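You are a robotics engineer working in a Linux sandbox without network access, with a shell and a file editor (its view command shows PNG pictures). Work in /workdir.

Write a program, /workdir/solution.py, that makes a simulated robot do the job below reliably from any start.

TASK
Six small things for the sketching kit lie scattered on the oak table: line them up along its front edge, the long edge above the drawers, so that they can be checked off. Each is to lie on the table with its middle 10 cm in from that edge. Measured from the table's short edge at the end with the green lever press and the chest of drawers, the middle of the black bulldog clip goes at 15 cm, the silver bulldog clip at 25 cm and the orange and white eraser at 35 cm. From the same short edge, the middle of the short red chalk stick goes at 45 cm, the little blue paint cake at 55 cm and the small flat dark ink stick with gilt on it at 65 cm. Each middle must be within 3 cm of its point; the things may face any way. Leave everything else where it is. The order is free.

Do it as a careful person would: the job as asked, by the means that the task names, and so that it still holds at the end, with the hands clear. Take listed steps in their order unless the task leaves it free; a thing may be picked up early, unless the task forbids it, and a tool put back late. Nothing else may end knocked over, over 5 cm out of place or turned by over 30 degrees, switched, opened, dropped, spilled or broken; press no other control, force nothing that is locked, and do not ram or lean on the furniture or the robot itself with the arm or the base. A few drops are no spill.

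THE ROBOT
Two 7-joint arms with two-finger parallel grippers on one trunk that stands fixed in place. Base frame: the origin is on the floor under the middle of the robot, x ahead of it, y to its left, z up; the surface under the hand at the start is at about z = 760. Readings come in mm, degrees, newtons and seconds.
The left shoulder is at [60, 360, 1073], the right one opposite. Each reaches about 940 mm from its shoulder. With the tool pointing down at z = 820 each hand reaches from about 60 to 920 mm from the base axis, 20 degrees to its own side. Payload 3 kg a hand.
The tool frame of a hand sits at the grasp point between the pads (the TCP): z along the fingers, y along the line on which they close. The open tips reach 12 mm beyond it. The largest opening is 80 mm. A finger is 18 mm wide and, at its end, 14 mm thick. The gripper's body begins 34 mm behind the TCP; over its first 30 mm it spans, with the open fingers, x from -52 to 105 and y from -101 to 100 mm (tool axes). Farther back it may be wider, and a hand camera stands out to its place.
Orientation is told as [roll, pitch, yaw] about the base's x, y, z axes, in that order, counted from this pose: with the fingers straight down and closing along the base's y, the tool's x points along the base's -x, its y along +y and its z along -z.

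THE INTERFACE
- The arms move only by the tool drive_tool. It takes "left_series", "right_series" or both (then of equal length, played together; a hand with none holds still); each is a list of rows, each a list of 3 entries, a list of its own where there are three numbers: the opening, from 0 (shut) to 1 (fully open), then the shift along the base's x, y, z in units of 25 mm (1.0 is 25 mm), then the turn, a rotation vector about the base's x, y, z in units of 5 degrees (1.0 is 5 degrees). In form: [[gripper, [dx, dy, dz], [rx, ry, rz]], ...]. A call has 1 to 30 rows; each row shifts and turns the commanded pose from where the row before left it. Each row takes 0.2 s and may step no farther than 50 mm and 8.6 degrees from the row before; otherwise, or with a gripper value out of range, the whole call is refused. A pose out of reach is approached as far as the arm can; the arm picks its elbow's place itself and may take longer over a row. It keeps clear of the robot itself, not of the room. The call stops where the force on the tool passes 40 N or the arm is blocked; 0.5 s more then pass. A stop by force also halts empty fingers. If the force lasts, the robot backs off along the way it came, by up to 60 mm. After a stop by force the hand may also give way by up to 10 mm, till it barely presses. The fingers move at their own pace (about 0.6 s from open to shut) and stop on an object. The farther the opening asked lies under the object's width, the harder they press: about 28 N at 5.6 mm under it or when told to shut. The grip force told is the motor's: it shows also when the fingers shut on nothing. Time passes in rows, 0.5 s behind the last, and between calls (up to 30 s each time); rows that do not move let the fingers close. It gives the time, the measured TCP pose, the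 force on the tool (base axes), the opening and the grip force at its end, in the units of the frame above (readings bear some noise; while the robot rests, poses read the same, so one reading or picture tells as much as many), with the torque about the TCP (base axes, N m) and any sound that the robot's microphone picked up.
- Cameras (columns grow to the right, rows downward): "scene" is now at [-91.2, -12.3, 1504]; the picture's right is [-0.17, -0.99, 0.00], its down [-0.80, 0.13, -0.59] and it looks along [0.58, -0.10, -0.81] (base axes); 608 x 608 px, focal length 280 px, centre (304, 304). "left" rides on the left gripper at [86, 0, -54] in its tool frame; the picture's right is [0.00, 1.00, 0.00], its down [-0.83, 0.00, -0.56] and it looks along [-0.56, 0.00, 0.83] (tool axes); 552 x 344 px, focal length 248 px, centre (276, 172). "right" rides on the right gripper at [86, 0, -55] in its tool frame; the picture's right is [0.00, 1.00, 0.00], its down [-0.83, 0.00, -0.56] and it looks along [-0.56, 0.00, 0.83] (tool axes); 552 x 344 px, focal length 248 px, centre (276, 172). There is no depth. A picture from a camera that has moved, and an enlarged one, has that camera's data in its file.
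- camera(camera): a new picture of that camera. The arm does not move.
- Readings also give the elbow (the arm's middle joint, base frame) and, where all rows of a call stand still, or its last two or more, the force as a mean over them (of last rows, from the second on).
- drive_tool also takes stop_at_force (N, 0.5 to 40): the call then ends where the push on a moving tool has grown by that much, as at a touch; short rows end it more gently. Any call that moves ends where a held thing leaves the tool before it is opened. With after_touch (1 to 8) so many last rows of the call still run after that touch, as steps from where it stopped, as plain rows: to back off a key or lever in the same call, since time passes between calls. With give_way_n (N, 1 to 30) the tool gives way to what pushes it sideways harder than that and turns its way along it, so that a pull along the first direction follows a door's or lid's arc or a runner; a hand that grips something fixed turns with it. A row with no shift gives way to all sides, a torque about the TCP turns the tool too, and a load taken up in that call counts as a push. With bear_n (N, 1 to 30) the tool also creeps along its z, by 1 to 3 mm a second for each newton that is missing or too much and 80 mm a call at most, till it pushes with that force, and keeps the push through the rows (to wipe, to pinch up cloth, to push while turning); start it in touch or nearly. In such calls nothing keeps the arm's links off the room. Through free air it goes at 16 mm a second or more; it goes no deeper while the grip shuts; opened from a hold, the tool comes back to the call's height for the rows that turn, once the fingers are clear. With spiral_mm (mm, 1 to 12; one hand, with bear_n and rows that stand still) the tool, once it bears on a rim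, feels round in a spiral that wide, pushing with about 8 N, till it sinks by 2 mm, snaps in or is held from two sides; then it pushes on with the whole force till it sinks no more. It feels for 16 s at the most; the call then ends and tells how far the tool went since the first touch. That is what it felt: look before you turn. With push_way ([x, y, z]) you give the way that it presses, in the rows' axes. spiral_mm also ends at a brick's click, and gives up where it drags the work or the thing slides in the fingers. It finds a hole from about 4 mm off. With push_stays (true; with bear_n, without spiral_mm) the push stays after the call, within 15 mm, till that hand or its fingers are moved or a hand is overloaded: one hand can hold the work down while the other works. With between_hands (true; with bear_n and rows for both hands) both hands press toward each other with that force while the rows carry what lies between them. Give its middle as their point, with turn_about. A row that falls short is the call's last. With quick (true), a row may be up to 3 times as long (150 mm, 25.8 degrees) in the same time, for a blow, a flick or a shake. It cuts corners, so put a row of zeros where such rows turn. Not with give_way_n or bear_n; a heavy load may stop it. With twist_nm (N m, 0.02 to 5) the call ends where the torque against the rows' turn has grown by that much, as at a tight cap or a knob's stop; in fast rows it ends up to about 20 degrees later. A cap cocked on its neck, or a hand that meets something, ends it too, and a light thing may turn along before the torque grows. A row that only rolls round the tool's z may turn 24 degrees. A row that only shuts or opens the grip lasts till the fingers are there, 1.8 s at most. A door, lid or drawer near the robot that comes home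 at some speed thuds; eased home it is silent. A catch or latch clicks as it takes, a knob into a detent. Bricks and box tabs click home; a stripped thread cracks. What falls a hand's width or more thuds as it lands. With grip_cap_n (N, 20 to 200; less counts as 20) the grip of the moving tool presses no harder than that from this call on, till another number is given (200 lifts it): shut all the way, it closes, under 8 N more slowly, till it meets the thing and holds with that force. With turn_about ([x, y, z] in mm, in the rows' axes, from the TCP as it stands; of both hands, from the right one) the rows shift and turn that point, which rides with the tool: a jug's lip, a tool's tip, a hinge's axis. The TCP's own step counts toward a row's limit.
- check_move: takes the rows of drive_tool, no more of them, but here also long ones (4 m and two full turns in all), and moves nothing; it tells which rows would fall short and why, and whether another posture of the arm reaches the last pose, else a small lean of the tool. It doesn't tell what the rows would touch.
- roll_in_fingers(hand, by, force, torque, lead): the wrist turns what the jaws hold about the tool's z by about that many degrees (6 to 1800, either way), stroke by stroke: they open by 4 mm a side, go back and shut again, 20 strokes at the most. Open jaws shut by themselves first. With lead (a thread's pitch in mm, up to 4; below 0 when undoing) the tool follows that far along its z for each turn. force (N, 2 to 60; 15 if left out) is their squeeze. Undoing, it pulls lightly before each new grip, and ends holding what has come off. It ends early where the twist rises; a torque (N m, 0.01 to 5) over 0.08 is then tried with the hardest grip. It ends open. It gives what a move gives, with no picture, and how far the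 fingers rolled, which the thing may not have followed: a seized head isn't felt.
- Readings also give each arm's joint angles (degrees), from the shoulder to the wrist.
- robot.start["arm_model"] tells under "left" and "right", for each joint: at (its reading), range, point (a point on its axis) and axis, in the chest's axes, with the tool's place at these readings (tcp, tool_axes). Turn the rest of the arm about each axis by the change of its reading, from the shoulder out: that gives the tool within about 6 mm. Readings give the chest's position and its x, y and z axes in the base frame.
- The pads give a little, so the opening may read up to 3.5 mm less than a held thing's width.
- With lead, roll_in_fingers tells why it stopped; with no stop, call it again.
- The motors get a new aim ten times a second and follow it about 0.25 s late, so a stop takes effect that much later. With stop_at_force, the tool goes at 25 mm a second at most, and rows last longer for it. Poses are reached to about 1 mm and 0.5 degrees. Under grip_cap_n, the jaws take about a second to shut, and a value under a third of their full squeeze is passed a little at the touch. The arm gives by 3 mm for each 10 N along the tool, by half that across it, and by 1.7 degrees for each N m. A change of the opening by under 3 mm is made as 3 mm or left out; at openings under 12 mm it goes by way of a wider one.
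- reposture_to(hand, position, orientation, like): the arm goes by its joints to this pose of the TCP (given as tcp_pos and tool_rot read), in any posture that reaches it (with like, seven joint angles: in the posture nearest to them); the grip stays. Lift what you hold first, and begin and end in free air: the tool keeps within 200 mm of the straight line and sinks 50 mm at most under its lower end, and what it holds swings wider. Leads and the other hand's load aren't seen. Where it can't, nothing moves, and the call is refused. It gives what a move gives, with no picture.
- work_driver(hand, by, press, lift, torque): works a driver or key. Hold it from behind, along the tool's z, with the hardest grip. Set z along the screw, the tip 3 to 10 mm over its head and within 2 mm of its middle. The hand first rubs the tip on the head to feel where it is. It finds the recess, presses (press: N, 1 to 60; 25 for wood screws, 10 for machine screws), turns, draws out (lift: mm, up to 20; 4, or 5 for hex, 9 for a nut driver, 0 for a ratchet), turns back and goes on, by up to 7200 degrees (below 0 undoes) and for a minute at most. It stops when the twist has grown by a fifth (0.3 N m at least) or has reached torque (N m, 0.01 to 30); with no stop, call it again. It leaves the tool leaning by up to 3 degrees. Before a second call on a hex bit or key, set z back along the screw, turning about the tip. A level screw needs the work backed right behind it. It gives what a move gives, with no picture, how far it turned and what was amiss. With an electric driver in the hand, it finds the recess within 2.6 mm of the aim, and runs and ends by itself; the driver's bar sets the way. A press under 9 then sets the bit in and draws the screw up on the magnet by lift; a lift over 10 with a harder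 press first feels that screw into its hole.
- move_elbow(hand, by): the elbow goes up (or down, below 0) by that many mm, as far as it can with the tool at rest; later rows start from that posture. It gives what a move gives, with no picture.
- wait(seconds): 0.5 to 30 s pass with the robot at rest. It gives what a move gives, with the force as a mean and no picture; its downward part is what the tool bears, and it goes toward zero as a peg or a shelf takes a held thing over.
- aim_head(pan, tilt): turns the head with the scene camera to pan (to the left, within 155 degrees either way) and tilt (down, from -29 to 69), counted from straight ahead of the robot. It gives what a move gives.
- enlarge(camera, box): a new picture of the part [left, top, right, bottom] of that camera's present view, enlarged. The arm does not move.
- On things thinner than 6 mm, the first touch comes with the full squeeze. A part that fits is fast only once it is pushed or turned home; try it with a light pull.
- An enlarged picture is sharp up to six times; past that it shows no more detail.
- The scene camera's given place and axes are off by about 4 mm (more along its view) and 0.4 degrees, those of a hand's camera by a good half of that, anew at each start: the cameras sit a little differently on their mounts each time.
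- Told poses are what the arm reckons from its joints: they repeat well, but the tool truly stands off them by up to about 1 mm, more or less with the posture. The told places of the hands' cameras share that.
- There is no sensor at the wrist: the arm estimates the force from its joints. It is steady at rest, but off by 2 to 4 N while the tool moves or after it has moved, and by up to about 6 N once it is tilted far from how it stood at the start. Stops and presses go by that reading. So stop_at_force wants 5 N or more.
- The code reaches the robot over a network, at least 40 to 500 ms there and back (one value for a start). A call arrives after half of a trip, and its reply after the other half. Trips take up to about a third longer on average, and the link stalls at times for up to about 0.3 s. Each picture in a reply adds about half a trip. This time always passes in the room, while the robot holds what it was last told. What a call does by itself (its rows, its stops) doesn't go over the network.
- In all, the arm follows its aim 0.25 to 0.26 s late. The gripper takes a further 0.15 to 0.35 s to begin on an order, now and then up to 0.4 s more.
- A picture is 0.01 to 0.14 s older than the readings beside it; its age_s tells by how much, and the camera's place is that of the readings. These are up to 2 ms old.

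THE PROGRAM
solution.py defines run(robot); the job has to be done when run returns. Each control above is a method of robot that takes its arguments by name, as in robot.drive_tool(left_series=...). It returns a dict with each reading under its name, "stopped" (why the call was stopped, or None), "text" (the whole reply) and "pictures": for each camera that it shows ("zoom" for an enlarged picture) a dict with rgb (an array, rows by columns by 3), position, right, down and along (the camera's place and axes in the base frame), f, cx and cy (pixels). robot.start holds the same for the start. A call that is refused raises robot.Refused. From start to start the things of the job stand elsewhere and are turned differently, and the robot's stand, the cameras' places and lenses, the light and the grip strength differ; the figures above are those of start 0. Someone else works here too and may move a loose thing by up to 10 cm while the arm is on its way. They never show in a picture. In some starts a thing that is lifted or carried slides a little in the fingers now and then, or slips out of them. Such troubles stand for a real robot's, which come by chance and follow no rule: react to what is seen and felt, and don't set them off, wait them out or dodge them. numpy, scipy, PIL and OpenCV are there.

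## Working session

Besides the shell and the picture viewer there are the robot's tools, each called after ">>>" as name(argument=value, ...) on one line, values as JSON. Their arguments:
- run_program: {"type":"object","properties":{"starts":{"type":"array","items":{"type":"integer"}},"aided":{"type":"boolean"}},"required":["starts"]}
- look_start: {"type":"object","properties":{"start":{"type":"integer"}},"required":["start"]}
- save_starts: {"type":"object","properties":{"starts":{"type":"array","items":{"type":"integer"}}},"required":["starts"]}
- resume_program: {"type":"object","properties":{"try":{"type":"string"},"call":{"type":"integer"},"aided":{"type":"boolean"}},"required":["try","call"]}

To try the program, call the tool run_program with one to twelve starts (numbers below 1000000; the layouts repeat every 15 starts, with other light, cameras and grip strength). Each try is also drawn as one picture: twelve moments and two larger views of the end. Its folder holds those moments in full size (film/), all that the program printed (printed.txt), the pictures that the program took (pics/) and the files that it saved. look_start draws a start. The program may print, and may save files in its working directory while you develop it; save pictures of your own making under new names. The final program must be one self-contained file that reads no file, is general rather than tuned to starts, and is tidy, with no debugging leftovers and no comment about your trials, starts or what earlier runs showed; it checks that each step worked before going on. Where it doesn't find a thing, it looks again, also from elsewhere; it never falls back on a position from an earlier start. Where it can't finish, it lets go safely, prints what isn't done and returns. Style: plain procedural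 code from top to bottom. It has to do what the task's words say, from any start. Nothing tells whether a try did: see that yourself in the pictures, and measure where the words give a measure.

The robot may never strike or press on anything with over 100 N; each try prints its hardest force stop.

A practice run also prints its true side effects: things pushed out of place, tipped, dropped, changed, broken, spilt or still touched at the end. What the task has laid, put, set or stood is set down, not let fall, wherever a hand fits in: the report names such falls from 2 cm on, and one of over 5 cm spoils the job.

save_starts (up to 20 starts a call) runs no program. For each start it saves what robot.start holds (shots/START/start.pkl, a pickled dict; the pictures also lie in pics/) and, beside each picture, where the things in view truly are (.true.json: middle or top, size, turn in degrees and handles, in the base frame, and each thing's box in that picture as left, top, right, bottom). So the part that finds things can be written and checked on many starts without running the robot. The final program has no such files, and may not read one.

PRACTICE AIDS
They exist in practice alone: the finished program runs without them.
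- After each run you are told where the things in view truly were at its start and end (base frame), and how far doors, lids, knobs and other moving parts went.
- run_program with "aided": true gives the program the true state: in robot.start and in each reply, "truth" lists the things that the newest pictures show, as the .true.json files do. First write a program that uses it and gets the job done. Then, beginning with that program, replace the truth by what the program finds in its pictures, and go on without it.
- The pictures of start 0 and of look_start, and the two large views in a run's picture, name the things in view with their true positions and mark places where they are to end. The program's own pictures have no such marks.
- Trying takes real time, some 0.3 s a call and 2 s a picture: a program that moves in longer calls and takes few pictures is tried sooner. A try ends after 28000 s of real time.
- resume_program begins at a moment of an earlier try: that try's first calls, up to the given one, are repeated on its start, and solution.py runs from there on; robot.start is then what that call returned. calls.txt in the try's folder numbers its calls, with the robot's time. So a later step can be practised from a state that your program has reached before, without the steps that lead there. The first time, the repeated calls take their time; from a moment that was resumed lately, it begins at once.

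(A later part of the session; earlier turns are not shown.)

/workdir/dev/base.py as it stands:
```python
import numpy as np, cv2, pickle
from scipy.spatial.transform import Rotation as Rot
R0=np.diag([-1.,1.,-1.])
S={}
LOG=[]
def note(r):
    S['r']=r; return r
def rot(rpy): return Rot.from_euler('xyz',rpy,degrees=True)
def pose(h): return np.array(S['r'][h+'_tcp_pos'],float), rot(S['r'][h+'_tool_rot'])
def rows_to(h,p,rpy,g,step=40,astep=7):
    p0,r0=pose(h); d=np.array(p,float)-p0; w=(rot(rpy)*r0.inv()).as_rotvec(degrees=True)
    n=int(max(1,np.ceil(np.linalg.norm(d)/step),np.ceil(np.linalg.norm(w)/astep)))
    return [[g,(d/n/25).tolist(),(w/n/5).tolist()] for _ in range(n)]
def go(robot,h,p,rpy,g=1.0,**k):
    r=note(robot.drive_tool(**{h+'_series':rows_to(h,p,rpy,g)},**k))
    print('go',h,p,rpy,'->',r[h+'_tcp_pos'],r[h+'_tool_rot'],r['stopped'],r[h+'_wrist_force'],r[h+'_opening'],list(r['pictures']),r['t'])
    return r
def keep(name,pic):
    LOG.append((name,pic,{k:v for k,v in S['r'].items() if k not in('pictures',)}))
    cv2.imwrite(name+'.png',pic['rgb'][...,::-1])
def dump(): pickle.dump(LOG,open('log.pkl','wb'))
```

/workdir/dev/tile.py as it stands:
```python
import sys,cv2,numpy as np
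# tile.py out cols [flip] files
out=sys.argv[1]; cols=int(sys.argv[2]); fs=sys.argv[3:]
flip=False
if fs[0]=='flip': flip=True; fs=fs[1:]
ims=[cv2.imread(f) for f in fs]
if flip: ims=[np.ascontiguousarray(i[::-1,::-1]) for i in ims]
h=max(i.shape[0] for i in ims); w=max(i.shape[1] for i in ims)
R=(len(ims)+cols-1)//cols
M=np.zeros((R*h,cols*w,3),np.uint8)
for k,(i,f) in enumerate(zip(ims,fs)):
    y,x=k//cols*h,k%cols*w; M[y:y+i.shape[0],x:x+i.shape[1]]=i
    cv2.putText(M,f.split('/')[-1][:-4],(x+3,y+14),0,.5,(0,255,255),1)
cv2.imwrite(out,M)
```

View /workdir/view/t.png

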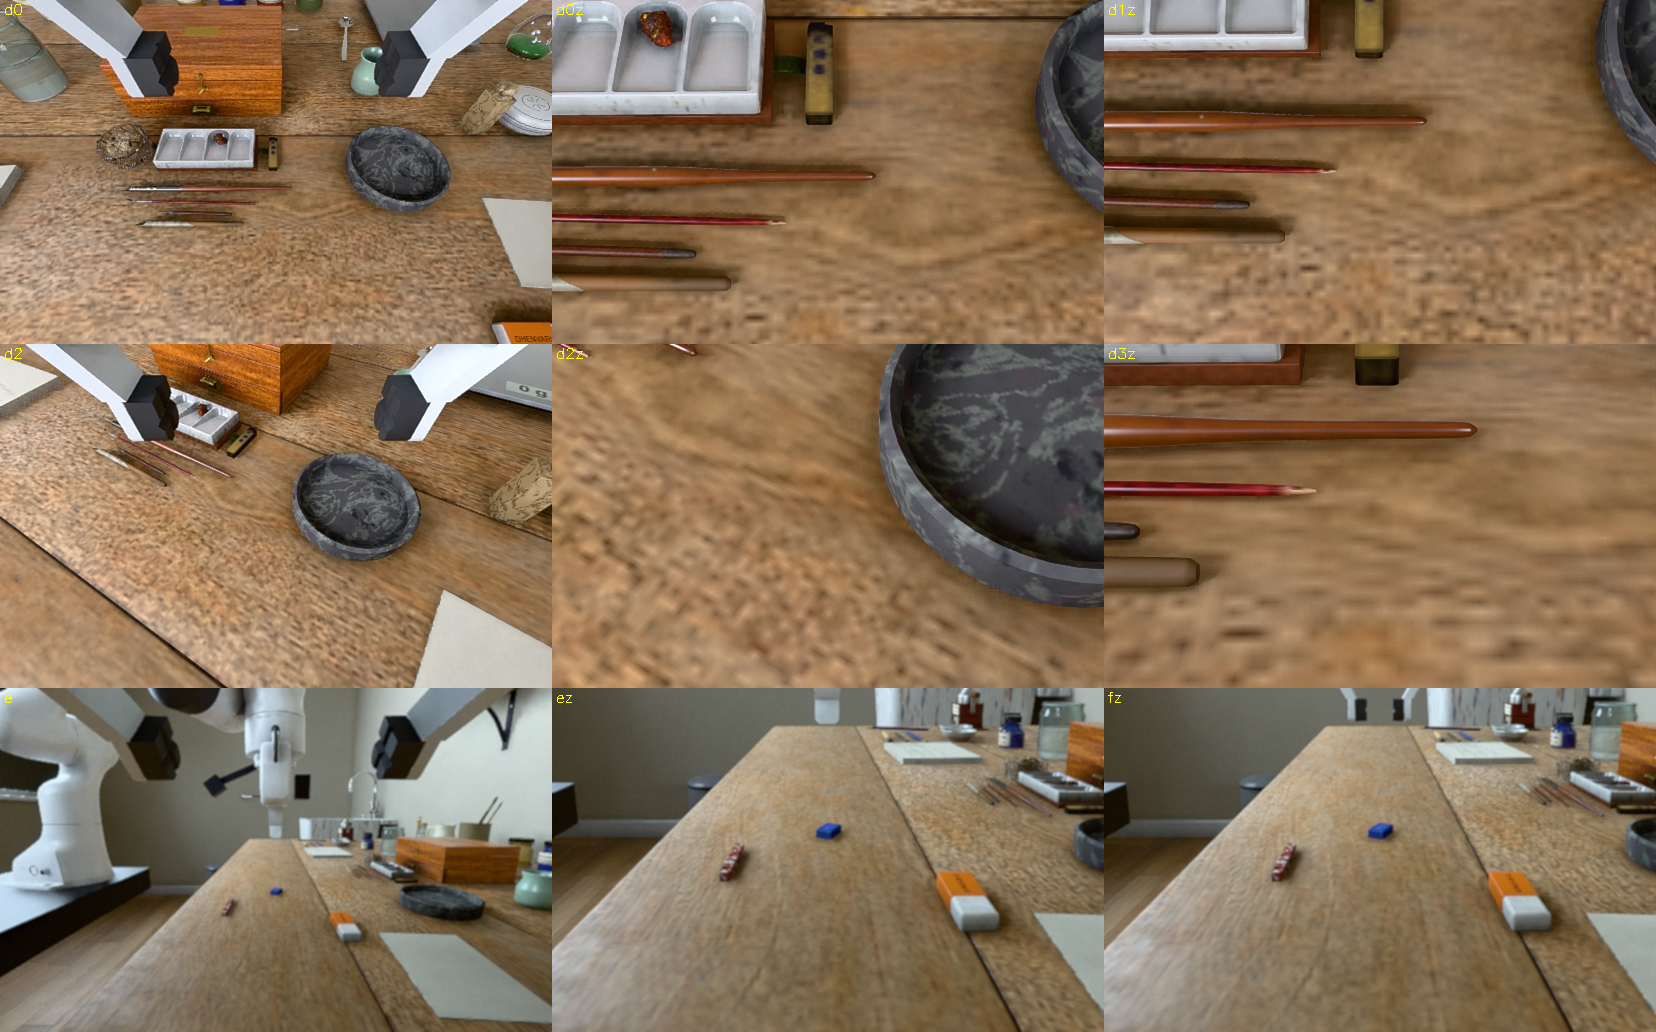

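View /workdir/view/t2.png

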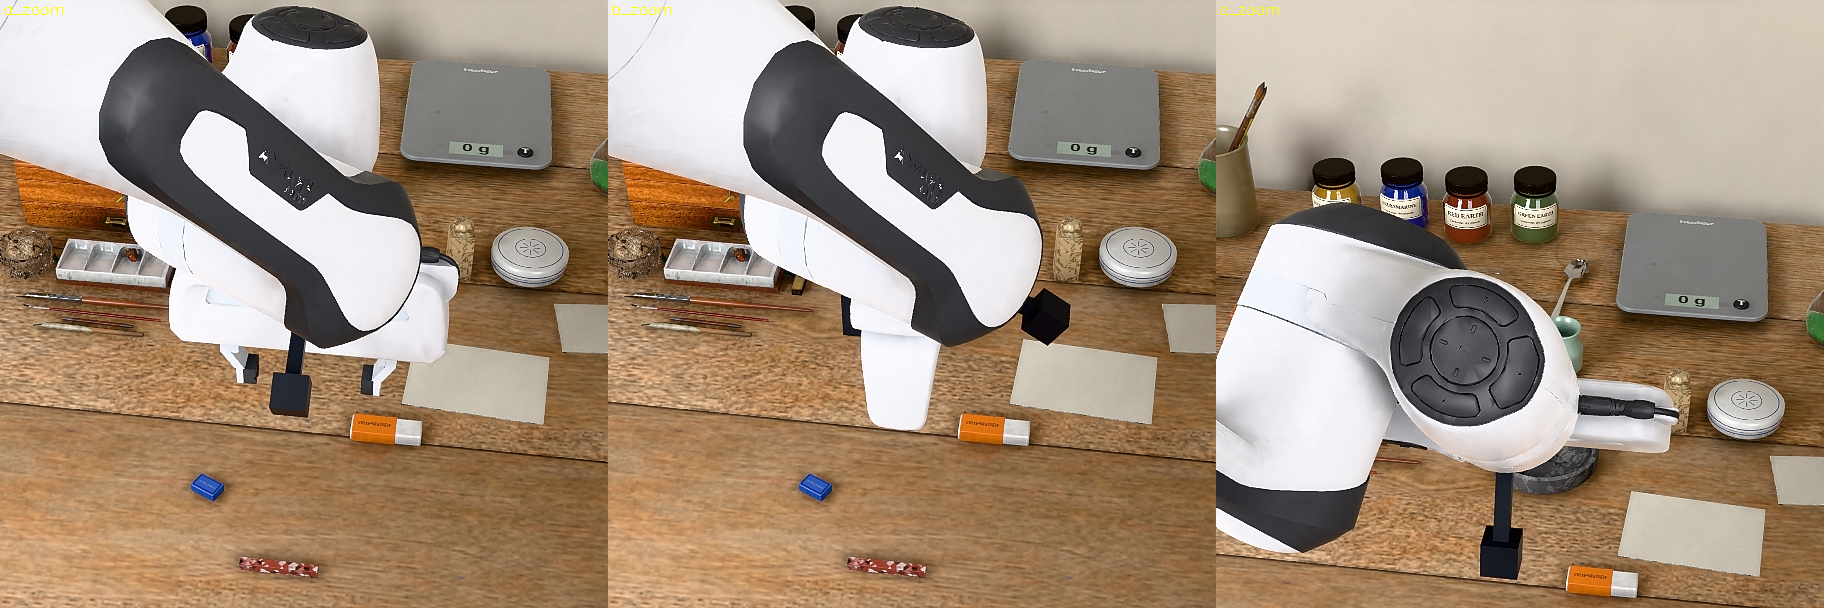

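```bash
cd /workdir; cat dev/base.py > solution.py; cat >> solution.py <<'E'
def proj(pic,P):
    d=np.array(P,float)-pic['position']; z=d@pic['along']
    return np.array([pic['cx']+pic['f']*(d@pic['right'])/z,pic['cy']+pic['f']*(d@pic['down'])/z])
def zoom(robot,cam,P,k,name):
    pic=robot.camera(camera=cam)['pictures'][cam]; keep(name,pic)
    u,v=proj(pic,P); H,W=pic['rgb'].shape[:2]; w,h=W/k,H/k
    l=np.clip(u-w/2,0,W-w); t=np.clip(v-h/2,0,H-h)
    z=robot.enlarge(camera=cam,box=[int(l),int(t),int(l+w),int(t+h)]); keep(name+'z',z['pictures']['zoom'])
def run(robot):
    note(robot.start)
    go(robot,'right',[480,-280,1000],[0,0,0])
    go(robot,'left',[500,-30,950],[0,0,0])
    go(robot,'right',[480,-300,1000],[0,0,0])
    go(robot,'left',[560,150,950],[0,0,0])
    # clips in detail
    go(robot,'right',[540,-274,860],[0,0,0]); zoom(robot,'right',[605,-274,765],3,'c1')
    go(robot,'right',[560,-274,860],[0,0,-90]); zoom(robot,'right',[605,-274,765],3,'c2')
    go(robot,'right',[605,-300,820],[0,-15,-90]); zoom(robot,'right',[605,-274,765],3,'c3')
    go(robot,'right',[560,-274,900],[0,0,-45])
    go(robot,'right',[500,-210,860],[0,0,45]); zoom(robot,'right',[519,-191,765],3,'c4')
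    go(robot,'right',[480,-300,950],[0,0,0])
    # finger profile
    go(robot,'right',[550,-200,950],[0,-55,90],1)
    go(robot,'left',[550,50,900],[0,0,90],0.25)
    zoom(robot,'right',[550,50,920],4,'f1')
    go(robot,'left',[550,50,900],[0,0,0],0.25)
    zoom(robot,'right',[550,50,930],2,'f2')
    zoom(robot,'right',[550,50,910],5,'f3')
    go(robot,'left',[600,250,950],[0,0,0],1)
    go(robot,'right',[480,-300,950],[0,0,0])
    # the box from the side and from above
    go(robot,'left',[760,200,950],[0,0,0]); zoom(robot,'left',[900,280,800],2,'b1')
    go(robot,'left',[780,180,900],[0,0,60]); zoom(robot,'left',[900,280,800],2,'b2')
    go(robot,'left',[800,220,1000],[0,0,0]); zoom(robot,'left',[900,280,800],2,'b3')
    dump()
E
```

```text
(no output)
```

>>> run_program(starts=[2])

```text
start 2: the program ran to its end; ended at 57 s after 38 calls; force stops 0; side effects: none; picture: runs/003_start2/film.png
truly, at the start (base frame, mm): bulldog clip middle [519.0, -191.0, 765.0], turned -45.0 degrees; oak table front strip top [525.0, 350.0, 760.0], turned -90.0 degrees; bulldog clip middle [605.0, -274.0, 765.0], turned 171.0 degrees; eraser middle [636.0, 42.0, 766.0], turned -90.0 degrees; red chalk middle [477.0, 113.0, 764.0], turned -90.0 degrees; cobalt blue cake middle [551.0, 185.0, 764.0], turned 64.0 degrees; gilt ink stick middle [824.0, 253.0, 764.0], turned -90.0 degrees; embosser lever middle [767.0, -310.0, 969.0], turned to -0.0 degrees (shut 0.0, open 50.0); bulldog clip jaw middle [517.0, -188.0, 771.0], turned to -0.0 degrees (shut 0.0, open 32.0); bulldog clip jaw middle [608.0, -274.0, 771.0], turned to -0.0 degrees (shut 0.0, open 32.0); blotted card middle [708.0, -340.0, 761.0], turned -87.0 degrees; trial card middle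 [715.0, -35.0, 761.0], turned -94.0 degrees; small presentation card middle [805.0, -160.0, 761.0], turned -84.0 degrees; embossing die middle [832.0, -310.0, 817.0], slid to 0.0 (shut 0.0, open 12.0); quill pen middle [734.0, 339.0, 763.0], turned -91.0 degrees; brown pencil stub middle [746.0, 333.0, 762.0], turned -92.0 degrees
truly, at the end (base frame, mm): bulldog clip middle [519.0, -191.0, 765.0], turned -45.0 degrees; oak table front strip top [525.0, 350.0, 760.0], turned -90.0 degrees; bulldog clip middle [605.0, -274.0, 765.0], turned 171.0 degrees; eraser middle [636.0, 42.0, 766.0], turned -90.0 degrees; red chalk middle [477.0, 113.0, 764.0], turned -90.0 degrees; cobalt blue cake middle [551.0, 185.0, 764.0], turned 64.0 degrees; gilt ink stick middle [824.0, 253.0, 764.0], turned -90.0 degrees; bulldog clip jaw middle [517.0, -188.0, 771.0], turned to -0.0 degrees (shut 0.0, open 32.0); bulldog clip jaw middle [608.0, -274.0, 771.0], turned to -0.0 degrees (shut 0.0, open 32.0); brass hook middle [889.0, 339.0, 812.0], turned to -0.0 degrees (shut 0.0, open 80.0); right ribbon tab middle [828.0, 266.0, 763.0], turned to -1.0 degrees (shut 0.0, open 50.0); gamboge lump middle [836.0, 320.0, 776.0], turned -90.0 degrees; slate inkstone middle [800.0, 115.0, 770.0], turned -90.0 degrees; slant palette middle [826.0, 333.0, 772.0], turned -90.0 degrees; wooden cover middle [825.0, 331.0, 763.0], turned -90.0 degrees; dip pen middle [775.0, 328.0, 764.0], turned -90.0 degrees
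truly, parts that move: embosser lever turns from 0 (shut) to 50 (open) degrees: -0 at the start, -0 to -0 on the way, -0 at the end; bulldog clip jaw turns from 0 (shut) to 32 (open) degrees: -0 at the start, -0 to -0 on the way, -0 at the end; bulldog clip jaw turns from 0 (shut) to 32 (open) degrees: -0 at the start, -0 to -0 on the way, -0 at the end; embossing die slides from 0 (shut) to 12 (open) mm: 0 at the start, 0 to 0 on the way, 0 at the end; supply drawer slides from 0 (shut) to 320 (open) mm: 0 at the start, 0 to 0 on the way, 0 at the end; brass hook turns from 0 (shut) to 80 (open) degrees: -0 at the start, -0 to -0 on the way, -0 at the end; right ribbon tab turns from 0 (shut) to 50 (open) degrees: -1 at the start, -1 to -1 on the way, -1 at the end; bulldog clip jaw turns from 0 (shut) to 32 (open) degrees: -0 at the start, -0 to -0 on the way, -0 at the end
go right [480, -280, 1000] [0, 0, 0] -> [479.7, -280.1, 999.6] [0.1, -0.2, 0.0] None [1.0, -1.4, -1.0] 80.2 [] 1.6
go left [500, -30, 950] [0, 0, 0] -> [499.3, -30.0, 950.6] [0.2, 0.0, 0.1] None [3.0, 0.7, -1.5] 80.2 [] 3.8
go right [480, -300, 1000] [0, 0, 0] -> [480.0, -300.2, 1000.1] [0.1, 0.0, 0.0] None [1.9, 0.3, -0.6] 80.2 [] 4.9
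go left [560, 150, 950] [0, 0, 0] -> [559.9, 149.9, 949.5] [-0.1, 0.1, -0.1] None [2.0, -1.9, -0.5] 80.2 [] 6.8
go right [540, -274, 860] [0, 0, 0] -> [539.5, -274.1, 860.9] [-0.1, 0.1, -0.1] None [-0.2, 1.1, -1.3] 80.2 [] 8.4
go right [560, -274, 860] [0, 0, -90] -> [560.8, -274.7, 859.5] [0.1, 0.0, -90.2] None [1.1, 0.4, -1.4] 80.2 [] 13.1
go right [605, -300, 820] [0, -15, -90] -> [605.4, -299.3, 819.7] [-0.1, -14.9, -89.8] None [0.5, -0.5, -1.0] 80.2 [] 15.8
go right [560, -274, 900] [0, 0, -45] -> [558.9, -274.1, 899.2] [0.2, -0.1, -44.9] None [-0.8, -0.6, -0.8] 80.2 [] 19.2
go right [500, -210, 860] [0, 0, 45] -> [501.2, -210.7, 860.6] [-0.4, -0.2, 44.9] None [0.8, 0.4, -0.2] 80.2 [] 22.6
go right [480, -300, 950] [0, 0, 0] -> [479.4, -300.2, 951.0] [0.2, -0.1, 0.1] None [2.8, 1.3, -1.0] 80.2 [] 25.9
go right [550, -200, 950] [0, -55, 90] -> [550.8, -199.7, 949.2] [-0.2, -54.8, 90.2] None [0.2, -1.9, -1.5] 80.2 [] 29.9
go left [550, 50, 900] [0, 0, 90] -> [549.7, 49.8, 900.5] [0.3, 0.2, 90.1] None [2.7, 0.4, -1.5] 20.1 [] 33.5
go left [550, 50, 900] [0, 0, 0] -> [550.2, 49.1, 899.9] [-0.2, -0.3, -0.3] None [1.3, -0.2, -1.3] 20.1 [] 38.0
go left [600, 250, 950] [0, 0, 0] -> [598.9, 250.6, 950.8] [-0.4, -0.2, 0.0] None [0.3, -2.3, 0.1] 80.2 [] 42.3
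go right [480, -300, 950] [0, 0, 0] -> [479.6, -300.7, 949.5] [0.0, 0.1, -0.1] None [1.1, 0.2, 0.1] 80.2 [] 46.2
go left [760, 200, 950] [0, 0, 0] -> [760.3, 200.1, 949.6] [-0.1, 0.4, 0.1] None [1.4, 0.1, -1.8] 80.2 [] 48.2
go left [780, 180, 900] [0, 0, 60] -> [780.3, 180.2, 900.9] [0.4, -0.1, 60.1] None [1.5, -0.8, -0.5] 80.2 [] 51.9
go left [800, 220, 1000] [0, 0, 0] -> [799.4, 220.1, 999.5] [-0.5, 0.0, -0.2] None [1.4, -1.3, -2.3] 80.2 [] 55.8
```

```bash
cd /workdir/runs/003_start2; python3 ../../dev/tile.py ../../view/t.png 3 flip c1z.png c2z.png c3z.png c4z.png f1z.png f2z.png f3z.png b1.png b2.png b1z.png b2z.png b3z.png
```

```text
(no output)
```

View /workdir/view/t.png

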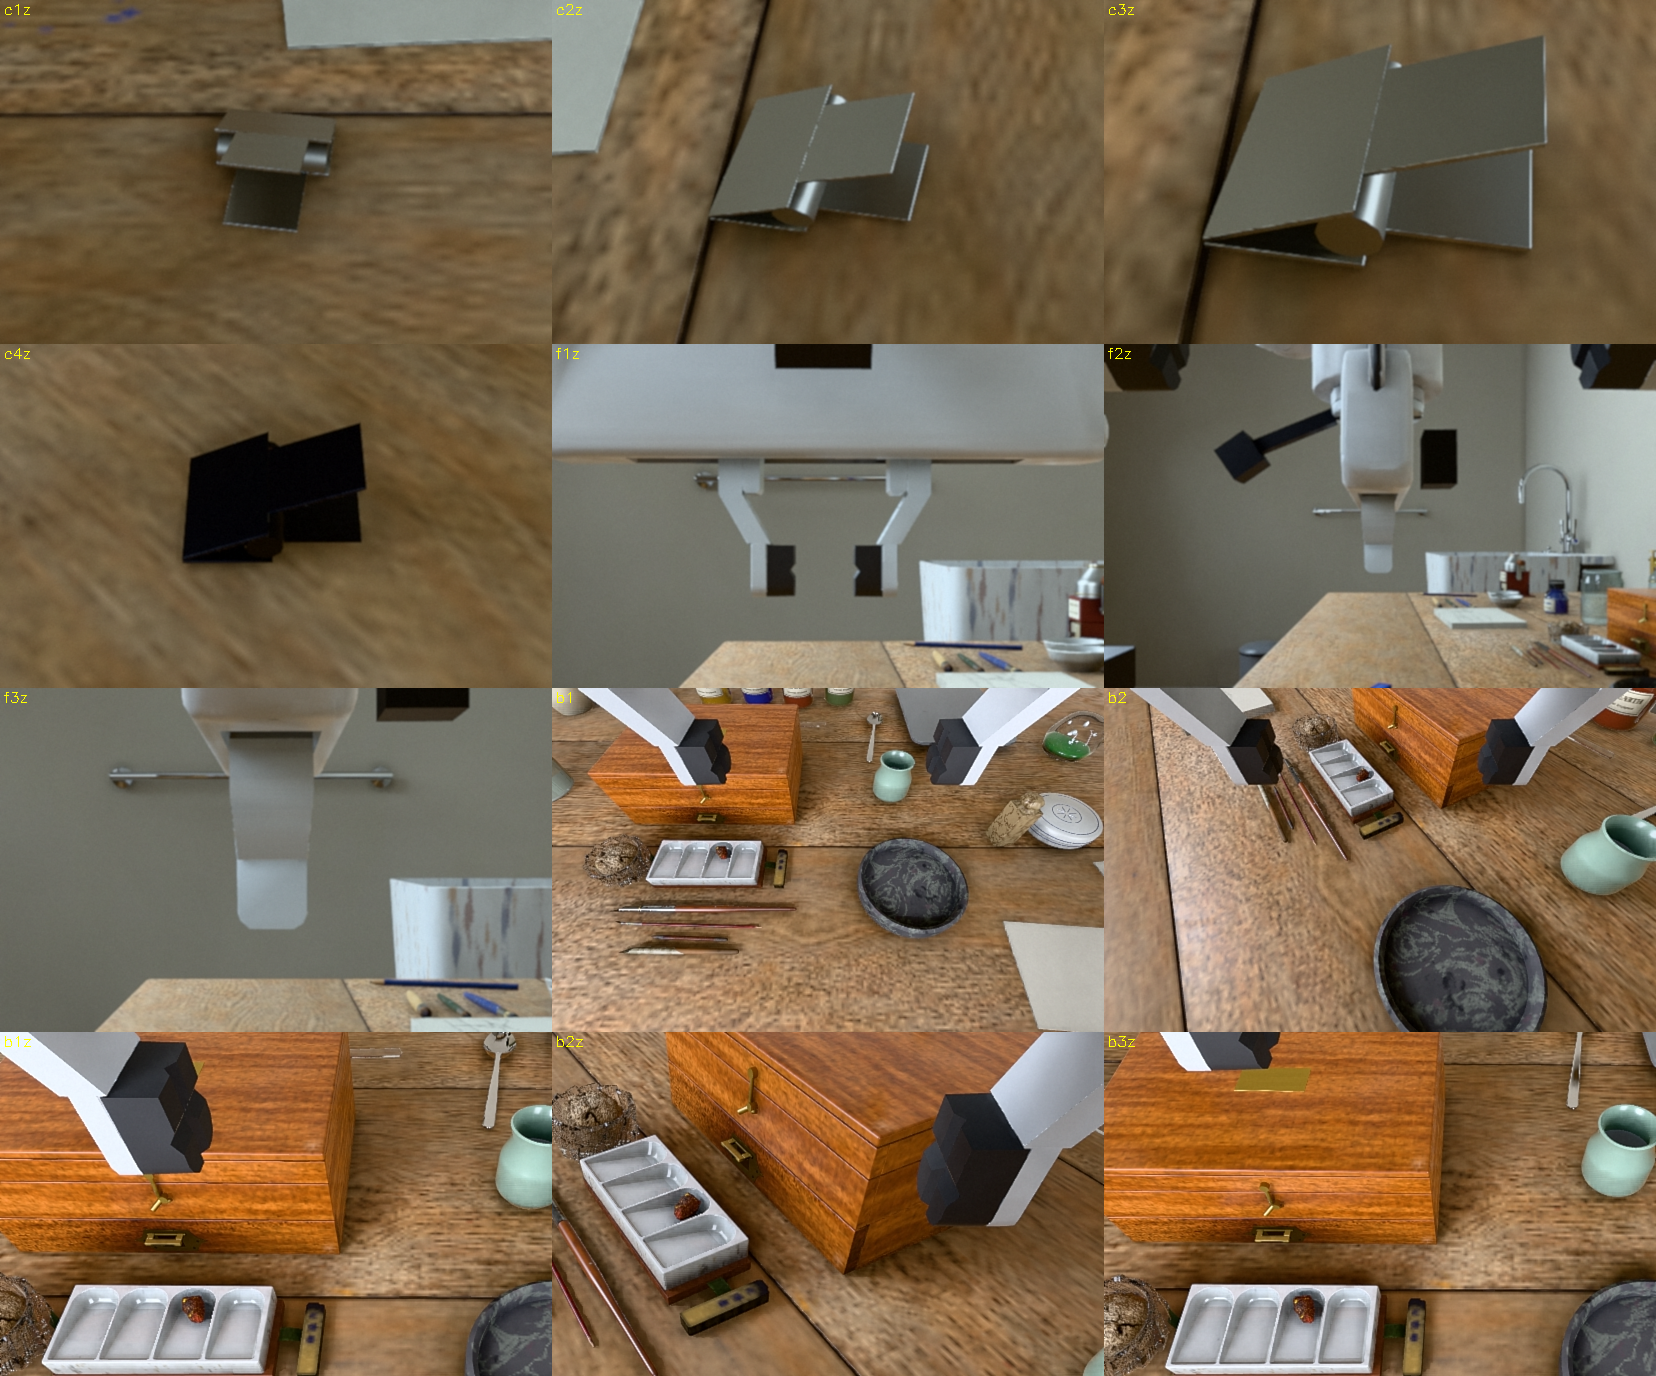

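```bash
cd /workdir; cat > dev/tri.py <<'E'
import pickle,numpy as np
L={n:(p,r) for n,p,r in pickle.load(open('runs/003_start2/log.pkl','rb'))}
def ray(n,u,v,ox,oy):
    p=L[n][0]; u=551-(u-ox); v=343-(v-oy)
    d=p['along']+p['right']*(u+.5-p['cx'])/p['f']+p['down']*(v+.5-p['cy'])/p['f']
    return p['position'],d/np.linalg.norm(d)
def tri(*rs):
    A=sum(np.eye(3)-np.outer(d,d) for o,d in rs); b=sum((np.eye(3)-np.outer(d,d))@o for o,d in rs); return np.linalg.solve(A,b).round(1)
def onz(r,z,ax=2): o,d=r; return (o+d*(z-o[ax])/d[ax]).round(1)
print('box top corner',tri(ray('b1z',333,1152,0,1032),ray('b2z',880,1136,552,1032),ray('b3z',1436,1170,1104,1032)))
print('box bot corner',tri(ray('b1z',339,1252,0,1032),ray('b2z',846,1274,552,1032),ray('b3z',1436,1243,1104,1032)))
print('palette top near corner',tri(ray('b1z',263,1356,0,1032),ray('b2z',672,1268,552,1032),ray('b3z',1376,1362,1104,1032)))
print('vase rim',tri(ray('b1',897,761,552,688),ray('b2',1631,837,1104,688),ray('b3z',1622,1124,1104,1032)))
print('stone top',tri(ray('b1',1038,800,552,688),ray('b1',1038,800,552,688),ray('b3z',1622,1124,1104,1032)))
print('finger'); 
for u,v in [(795,596),(752,596),(752,545),(719,490),(719,460),(855,596),(897,596),(931,490)]: print(onz(ray('f1z',u,v,552,344),50,1)-L['f1z'][1]['left_tcp_pos'])
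print('side')
for u,v in [(1378,572),(1243,483),(1214,452),(1421,488),(1457,488),(1457,430),(1312,380),(1443,380)]: print(onz(ray('f2z',u,v,1104,344),49,1)-L['f2z'][1]['left_tcp_pos'])
print('clip')
c2=lambda u,v:ray('c2z',u,v,552,0); c3=lambda u,v:ray('c3z',u,v,1104,0); c1=lambda u,v:ray('c1z',u,v,0,0)
import math
a=math.radians(171); R=np.array([[math.cos(a),math.sin(a),0],[-math.sin(a),math.cos(a),0],[0,0,1]])
for n,A,B in [('tip near',(710,218),(1205,240)),('tip far',(757,99),(1265,77)),('top jaw near',(796,205),(1357,211)),('top jaw far',(832,85),(1390,45)),('handle near',(893,172),(1546,142)),('handle far',(914,93),(1543,37)),('low handle near',(911,219),(1532,247)),('low jaw',(807,229),(1365,262))]:
    print(n,(R@(tri(c2(*A),c3(*B))-[605,-274,760])).round(1))
E
python3 dev/tri.py
```

```text
box top corner [887.4 239.8 845.9]
box bot corner [893.4 245.  763.3]
palette top near corner [803.4 273.8 786.2]
vase rim [958.3 115.6 811.2]
stone top [ 673.2  223.3 1035.8]
finger
[-10.7   0.2  -9.2]
[-25.6   0.2  -9.2]
[-25.6   0.2   8.5]
[-37.    0.2  27.5]
[-36.9   0.2  37.9]
[10.2  0.2 -9.2]
[24.7  0.2 -9.2]
[36.5  0.2 27.5]
side
[ -0.9  -0.1 -10. ]
[-94.   -0.1  51.4]
[-1.139e+02 -1.000e-01  7.270e+01]
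[28.7 -0.1 48. ]
[53.6 -0.1 48. ]
[53.5 -0.1 87.9]
[-4.630e+01 -1.000e-01  1.221e+02]
[ 4.380e+01 -1.000e-01  1.221e+02]
clip
tip near [-21.1 -16.1   5.5]
tip far [-21.9  16.1   6.1]
top jaw near [ -0.4 -13.3  12.7]
top jaw far [-0.8 16.3 16. ]
handle near [21.7 -9.4 25.8]
handle far [21.5 10.2 25.8]
low handle near [22.8 -9.3  4.8]
low jaw [  0.7 -15.2   4.5]
```

```bash
cd /workdir; cat > dev/aided.py <<'E'
import numpy as np, cv2, pickle
from scipy.spatial.transform import Rotation as Rot
S={'truth':{}}
LOG=[]
SIZE={'black':(44,32,22),'silver':(44,32,22),'eraser':(62,22,12),'chalk':(62,8,8),'cake':(24,16,8),'ink':(48,11,7)}
ALONG=dict(black=150,silver=250,eraser=350,chalk=450,cake=550,ink=650)
NAMES={'eraser':'eraser','red chalk':'chalk','cobalt blue cake':'cake','gilt ink stick':'ink'}
def truth(r):
    t=r.get('truth')
    if not t: return
    if isinstance(t,dict): t=t['things']
    T=S['truth']; clips=[]
    for x in t:
        if x['name'] in NAMES:
            k=NAMES[x['name']]; T[k]=(np.array(x['centre']),x['yaw']+(90 if k=='ink' else 0),x.get('tilt'))
        if x['name']=='bulldog clip': clips.append(x)
        if x['name']=='oak table front strip': S['corner']=np.array(x['top'][:2])-[120,800]
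    if len(clips)==2:
        for k,x in zip(('black','silver'),clips): T[k]=(np.array(x['centre']),x['yaw'],x.get('tilt'))
    elif clips and 'black' in T:
        x=clips[0]; k=S.get('held') if S.get('held') in('black','silver') and np.linalg.norm(np.array(x['centre'][:2])-pose(S['hand'])[0][:2])<30 else min(('black','silver'),key=lambda k:np.linalg.norm(T[k][0]-x['centre']))
        T[k]=(np.array(x['centre']),x['yaw'],x.get('tilt'))
def note(r):
    S['r']=r; truth(r); return r
def rot(rpy): return Rot.from_euler('xyz',rpy,degrees=True)
def pose(h): return np.array(S['r'][h+'_tcp_pos'],float), rot(S['r'][h+'_tool_rot'])
def rows_to(h,p,rpy,g,step=40,astep=7,n=1):
    p0,r0=pose(h); d=np.array(p,float)-p0; w=(rot(rpy)*r0.inv()).as_rotvec(degrees=True)
    n=int(max(n,np.ceil(np.linalg.norm(d)/step),np.ceil(np.linalg.norm(w)/astep)))
    return [[g,(d/n/25).tolist(),(w/n/5).tolist()] for _ in range(n)]
def go(robot,h,p,rpy,g=1.0,step=40,n=1,say=False,**k):
    r=note(robot.drive_tool(**{h+'_series':rows_to(h,p,rpy,g,step,n=n)},**k))
    e=np.array(r[h+'_tcp_pos'])-p
    if say or r['stopped'] or np.linalg.norm(e)>3: print('  go',h,np.round(p,1),np.round(rpy),'err',e.round(1),r[h+'_tool_rot'],r['stopped'],'F',r[h+'_wrist_force'],'open',r[h+'_opening'],r[h+'_grip_force'],r['t'])
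    return r
def keep(name,pic):
    LOG.append((name,pic,{k:v for k,v in S['r'].items() if k not in('pictures','truth','text')},dict(S['truth']),S.get('corner')))
def shot(robot,cam,name):
    r=robot.camera(camera=cam); truth(r); keep(name,r['pictures'][cam]); return r['pictures'][cam]
def proj(pic,P):
    d=np.array(P,float)-pic['position']; z=d@pic['along']
    return np.array([pic['cx']+pic['f']*(d@pic['right'])/z,pic['cy']+pic['f']*(d@pic['down'])/z])
def zoom(robot,cam,pic,P,k,name):
    u,v=proj(pic,P) if len(P)==3 else P; H,W=pic['rgb'].shape[:2]; w,h=W/k,H/k
    l=np.clip(u-w/2,0,W-w); t=np.clip(v-h/2,0,H-h)
    z=robot.enlarge(camera=cam,box=[int(l),int(t),int(l+w),int(t+h)]); truth(z); keep(name,z['pictures']['zoom'])
PARK={'left':[380,430,1080],'right':[380,-430,1080]}
def survey(robot,tag):
    for h,(x,y) in (('right',(440,-300)),('left',(580,200))):
        o='left' if h=='right' else 'right'
        go(robot,o,PARK[o],[0,0,0])
        for i,(dx,dy) in enumerate([(40,0),(0,40),(0,0)]):
            go(robot,h,[x+dx,y+dy,1100],[0,20,0]); pic=shot(robot,h,f'{tag}_{h}{i}')
        for i,c in enumerate([(138,86),(414,86),(138,258),(414,258)]): zoom(robot,h,pic,c,2,f'{tag}_{h}_z{i}')
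    go(robot,'left',PARK['left'],[0,0,0])
def run(robot):
    note(robot.start)
    for h in ('right','left'):
        p=pose(h)[0]; go(robot,h,[min(p[0],450),p[1],p[2]+40],[0,0,0])
    survey(robot,'sv')
    T=S['truth']; print(T,S['corner'])
    goal={k:S['corner']+[100,a] for k,a in ALONG.items()}
    todo=list(ALONG); tries=0
    while todo and tries<12:
        tries+=1
        k=max(todo,key=lambda k:min([70]+[np.linalg.norm(T[o][0][:2]-goal[k]) for o in todo if o!=k]))
        c,yaw,_=T[k]
        h='left' if c[1]+goal[k][1]>-60 else 'right'; o='left' if h=='right' else 'right'; S['hand']=h
        if np.linalg.norm(pose(o)[0]-PARK[o])>10: go(robot,o,PARK[o],[0,0,0])
        print(k,h,c,yaw)
        offs=[(0,35),(0,-35),(-35,0),(0,0)] if k=='ink' else [(0,35),(-35,0),(0,0)]
        for i,(dx,dy) in enumerate(offs):
            go(robot,h,[min(c[0]-15,820)+dx,c[1]+dy,910],[0,0,0]); pic=shot(robot,h,f'{tries}_{k}_st{i}')
            if k=='ink' or i==len(offs)-1: zoom(robot,h,pic,c,2,f'{tries}_{k}_stz{i}')
        for again in range(3):
            c,yaw,_=T[k]; L,W,H=SIZE[k]; off=0; tilt=0; width=W; margin=12
            if k in('black','silver'): off=-8
            if k=='eraser' and abs(T['chalk'][0][0]-c[0])<45 and abs(T['chalk'][0][1]-c[1])<45: yaw+=90; width=L
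            lo=-135 if h=='left' else -45
            if k in('black','silver'): lo=-90
            gy=(yaw-lo)%180+lo
            u,v=c[:2]-S['corner']
            at=c[:2]+off*np.array([np.cos(np.radians(T[k][1])),np.sin(np.radians(T[k][1]))])
            if k=='ink':
                gy=(yaw+90)%180-90
                if u>360: tilt=-20; margin=6; at=c[:2]-[np.clip(u-440,4,16),0]
            rpy=[0,tilt,gy]; g=(width+margin)/80
            go(robot,h,[at[0]-(20 if tilt else 0),at[1],835],rpy,g)
            pic=shot(robot,h,f'{tries}_{k}_hov{again}'); zoom(robot,h,pic,c,3,f'{tries}_{k}_hovz{again}')
            if np.linalg.norm(T[k][0]-c)<2: break
            print('MOVED',k,c,T[k])
        if k=='ink' and 722-(v+5.5)<20 and 370<u<470:
            go(robot,h,[*at,790],rpy,0,say=True)
            go(robot,h,[*at,772],rpy,0,step=2,say=True,stop_at_force=5)
            r=note(robot.drive_tool(**{h+'_series':[[0,[0,0,0],[0,0,0]]]*2+[[0,[0,-0.1,0],[0,0,0]]]*10},bear_n=5)); print('drag',r[h+'_tcp_pos'],r[h+'_wrist_force'],r['stopped'])
            go(robot,h,pose(h)[0]+[0,0,50],rpy,0); shot(robot,h,f'{tries}_{k}_dragged'); print(T[k]); continue
        go(robot,h,[*at,800],rpy,g,say=True)
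        r=go(robot,h,[*at,780],rpy,g,say=True,stop_at_force=8)
        r=go(robot,h,[*at,766],rpy,g,step=1.5,say=True,stop_at_force=5)
        z=pose(h)[0][2]+1.5
        go(robot,h,[*at,z],rpy,g,say=True)
        r=note(robot.drive_tool(**{h+'_series':[[0,[0,0,0],[0,0,0]]]},grip_cap_n=25)); print('  shut',r[h+'_tcp_pos'],r[h+'_opening'],r[h+'_grip_force'],r[h+'_wrist_force'],r['stopped'])
        S['held']=k
        r=go(robot,h,[*at,z+30],rpy,0,step=15,say=True); shot(robot,h,f'{tries}_{k}_held'); print('  held',T[k])
        d=rot([0,0,-gy]).apply([*(c[:2]-at),0])[:2]; to=goal[k]-d
        if not r['stopped']: r=go(robot,h,[*to,z+30],[0,tilt,0],0,step=25,say=True)
        if not r['stopped']:
            shot(robot,h,f'{tries}_{k}_carried'); print('  carried',T[k])
            r=go(robot,h,[*to,z],[0,tilt,0],0,step=5,say=True,stop_at_force=6)
        p,q=pose(h); e=q.as_euler('xyz',degrees=True)
        r=note(robot.drive_tool(**{h+'_series':[[g,[0,0,0],[0,0,0]]]})); print('  open',r[h+'_opening'])
        go(robot,h,p+[0,0,70],e,g,step=20)
        pic=shot(robot,h,f'{tries}_{k}_put'); S['held']=None; zoom(robot,h,pic,T[k][0],3,f'{tries}_{k}_putz')
        print('  put',T[k],goal[k])
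        if np.linalg.norm(T[k][0][:2]-goal[k])<15: todo.remove(k)
    survey(robot,'end')
    print({k:(T[k][0][:2]-goal[k]).tolist() for k in goal})
    pickle.dump(LOG,open('log.pkl','wb'))
E
cp dev/aided.py solution.py
```

```text
(no output)
```

>>> run_program(starts=[2], aided=true)

```text
start 2: the program ran to its end; ended at 273 s after 221 calls; force stops 0; side effects: none; picture: runs/004_start2/film.png
truly, at the start (base frame, mm): bulldog clip middle [519.0, -191.0, 765.0], turned -45.0 degrees; oak table front strip top [525.0, 350.0, 760.0], turned -90.0 degrees; bulldog clip middle [605.0, -274.0, 765.0], turned 171.0 degrees; eraser middle [636.0, 42.0, 766.0], turned -90.0 degrees; red chalk middle [477.0, 113.0, 764.0], turned -90.0 degrees; cobalt blue cake middle [551.0, 185.0, 764.0], turned 64.0 degrees; gilt ink stick middle [824.0, 253.0, 764.0], turned -90.0 degrees; embosser lever middle [767.0, -310.0, 969.0], turned to -0.0 degrees (shut 0.0, open 50.0); bulldog clip jaw middle [517.0, -188.0, 771.0], turned to -0.0 degrees (shut 0.0, open 32.0); bulldog clip jaw middle [608.0, -274.0, 771.0], turned to -0.0 degrees (shut 0.0, open 32.0); blotted card middle [708.0, -340.0, 761.0], turned -87.0 degrees; trial card middle [715.0, -35.0, 761.0], turned -94.0 degrees; small presentation card middle [805.0, -160.0, 761.0], turned -84.0 degrees; embossing die middle [832.0, -310.0, 817.0], slid to 0.0 (shut 0.0, open 12.0); quill pen middle [734.0, 339.0, 763.0], turned -91.0 degrees; brown pencil stub middle [746.0, 333.0, 762.0], turned -92.0 degrees
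truly, at the end (base frame, mm): bulldog clip middle [505.0, -300.0, 765.0], turned 0.0 degrees; oak table front strip top [525.0, 350.0, 760.0], turned -90.0 degrees; bulldog clip middle [504.0, -200.0, 765.0], turned -180.0 degrees; eraser middle [504.0, -101.0, 766.0], turned 0.0 degrees; red chalk middle [505.0, -1.0, 764.0], turned 0.0 degrees; cobalt blue cake middle [506.0, 99.0, 764.0], turned -180.0 degrees; gilt ink stick middle [506.0, 200.0, 764.0], turned -91.0 degrees; bulldog clip jaw middle [502.0, -300.0, 771.0], turned to -0.0 degrees (shut 0.0, open 32.0); bulldog clip jaw middle [507.0, -200.0, 771.0], turned to -0.0 degrees (shut 0.0, open 32.0); embosser lever middle [767.0, -310.0, 969.0], turned to -0.0 degrees (shut 0.0, open 50.0)
truly, parts that move: embosser lever turns from 0 (shut) to 50 (open) degrees: -0 at the start, -0 to -0 on the way, -0 at the end; bulldog clip jaw turns from 0 (shut) to 32 (open) degrees: -0 at the start, -0 to -0 on the way, -0 at the end; bulldog clip jaw turns from 0 (shut) to 32 (open) degrees: -0 at the start, -0 to -0 on the way, -0 at the end; embossing die slides from 0 (shut) to 12 (open) mm: 0 at the start, 0 to 0 on the way, 0 at the end; right ribbon tab turns from 0 (shut) to 50 (open) degrees: -1 at the start, -1 to -1 on the way, -1 at the end; bulldog clip jaw turns from 0 (shut) to 32 (open) degrees: -0 at the start, -0 to -0 on the way, -0 at the end; supply drawer slides from 0 (shut) to 320 (open) mm: 0 at the start, 0 to 0 on the way, 0 at the end; bulldog clip jaw turns from 0 (shut) to 32 (open) degrees: -0 at the start, -0 to -0 on the way, -0 at the end
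7] open 14.8 25.2 184.7
  carried (array([505., 100., 795.]), 180.0, 0)
  go left [505.  100.  773.9] [0 0 0] err [ 0.2 -0.8 -0.6] [0.0, 0.1, 0.1] stopped in row 7 (left hand): the force on the tool changed by as much as was asked; the commanded pose now lies on the row's line, as far along as the tool got F [2.2, 0.8, 0.2] open 14.8 25.0 187.8
  open 27.7
  put (array([506.,  99., 764.]), -180.0, 0) [505. 100.]
ink left [824. 253. 764.] 0.0
  go left [820. 253. 790.] [  0. -20.   0.] err [-0.6  0.7 -0.1] [0.2, -20.1, 0.2] None F [1.2, 0.0, -1.5] open 0.0 19.3 207.6
  go left [820. 253. 772.] [  0. -20.   0.] err [ 0.2 -0.6  9.8] [0.2, -20.0, -0.4] stopped in row 6 (left hand): the force on the tool changed by as much as was asked; the commanded pose now lies on the row's line, as far along as the tool got F [1.1, 0.3, 1.3] open 0.0 19.2 209.7
drag [822.4, 229.5, 781.6] [0.4, 2.9, 4.5] None
  go left [822.4 229.5 831.6] [  0. -20.   0.] err [-1.5 -1.  -3.8] [-0.1, -19.6, 0.0] None F [2.9, -1.2, -0.3] open 0.0 19.9 214.3
(array([825., 234., 764.]), 0.0, 0)
ink left [825. 234. 764.] 0.0
  go left [821. 234. 800.] [  0. -20.   0.] err [ 0.   0.4 -0.5] [0.1, -20.1, -0.3] None F [0.3, -0.5, 1.1] open 17.5 0.0 228.5
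  go left [821. 234. 780.] [  0. -20.   0.] err [-0.1 -0.2 -0.2] [0.1, -20.1, 0.2] None F [1.1, -1.1, 1.5] open 17.5 0.1 230.1
  go left [821. 234. 766.] [  0. -20.   0.] err [-0.2  0.3  8.6] [0.1, -20.0, 0.2] stopped in row 7 (left hand): the force on the tool changed by as much as was asked; the commanded pose now lies on the row's line, as far along as the tool got F [2.8, -1.0, 1.3] open 17.5 0.0 232.4
  go left [821.  234.  776.1] [  0. -20.   0.] err [-0.4 -0.6 -0.6] [-0.4, -19.9, -0.1] None F [1.4, 1.7, -0.8] open 17.5 0.1 233.5
  shut [820.7, 233.5, 776.0] 9.9 25.2 [2.0, 1.4, -0.1] None
  go left [821.  234.  806.1] [  0. -20.   0.] err [0.1 0.4 0.1] [0.2, -19.6, -0.4] None F [2.6, -1.3, 0.4] open 9.9 24.8 236.4
  held (array([826., 234., 794.]), -1.0, 3)
  go left [501.  200.  806.1] [  0 -20   0] err [0.2 0.6 0.3] [0.0, -20.0, 0.3] None F [3.0, -0.4, 2.3] open 9.9 25.2 240.7
  carried (array([506., 200., 794.]), -1.0, 3)
  go left [501.  200.  776.1] [  0 -20   0] err [ 0.2 -0.3 -0.3] [0.0, -20.1, 0.3] None F [0.2, -1.5, 1.9] open 9.9 24.9 243.5
  open 16.7
  put (array([506., 200., 764.]), -1.0, 0) [505. 200.]
{'black': [0.0, 0.0], 'silver': [-1.0, 0.0], 'eraser': [-1.0, -1.0], 'chalk': [0.0, -1.0], 'cake': [1.0, -1.0], 'ink': [1.0, 0.0]}
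```

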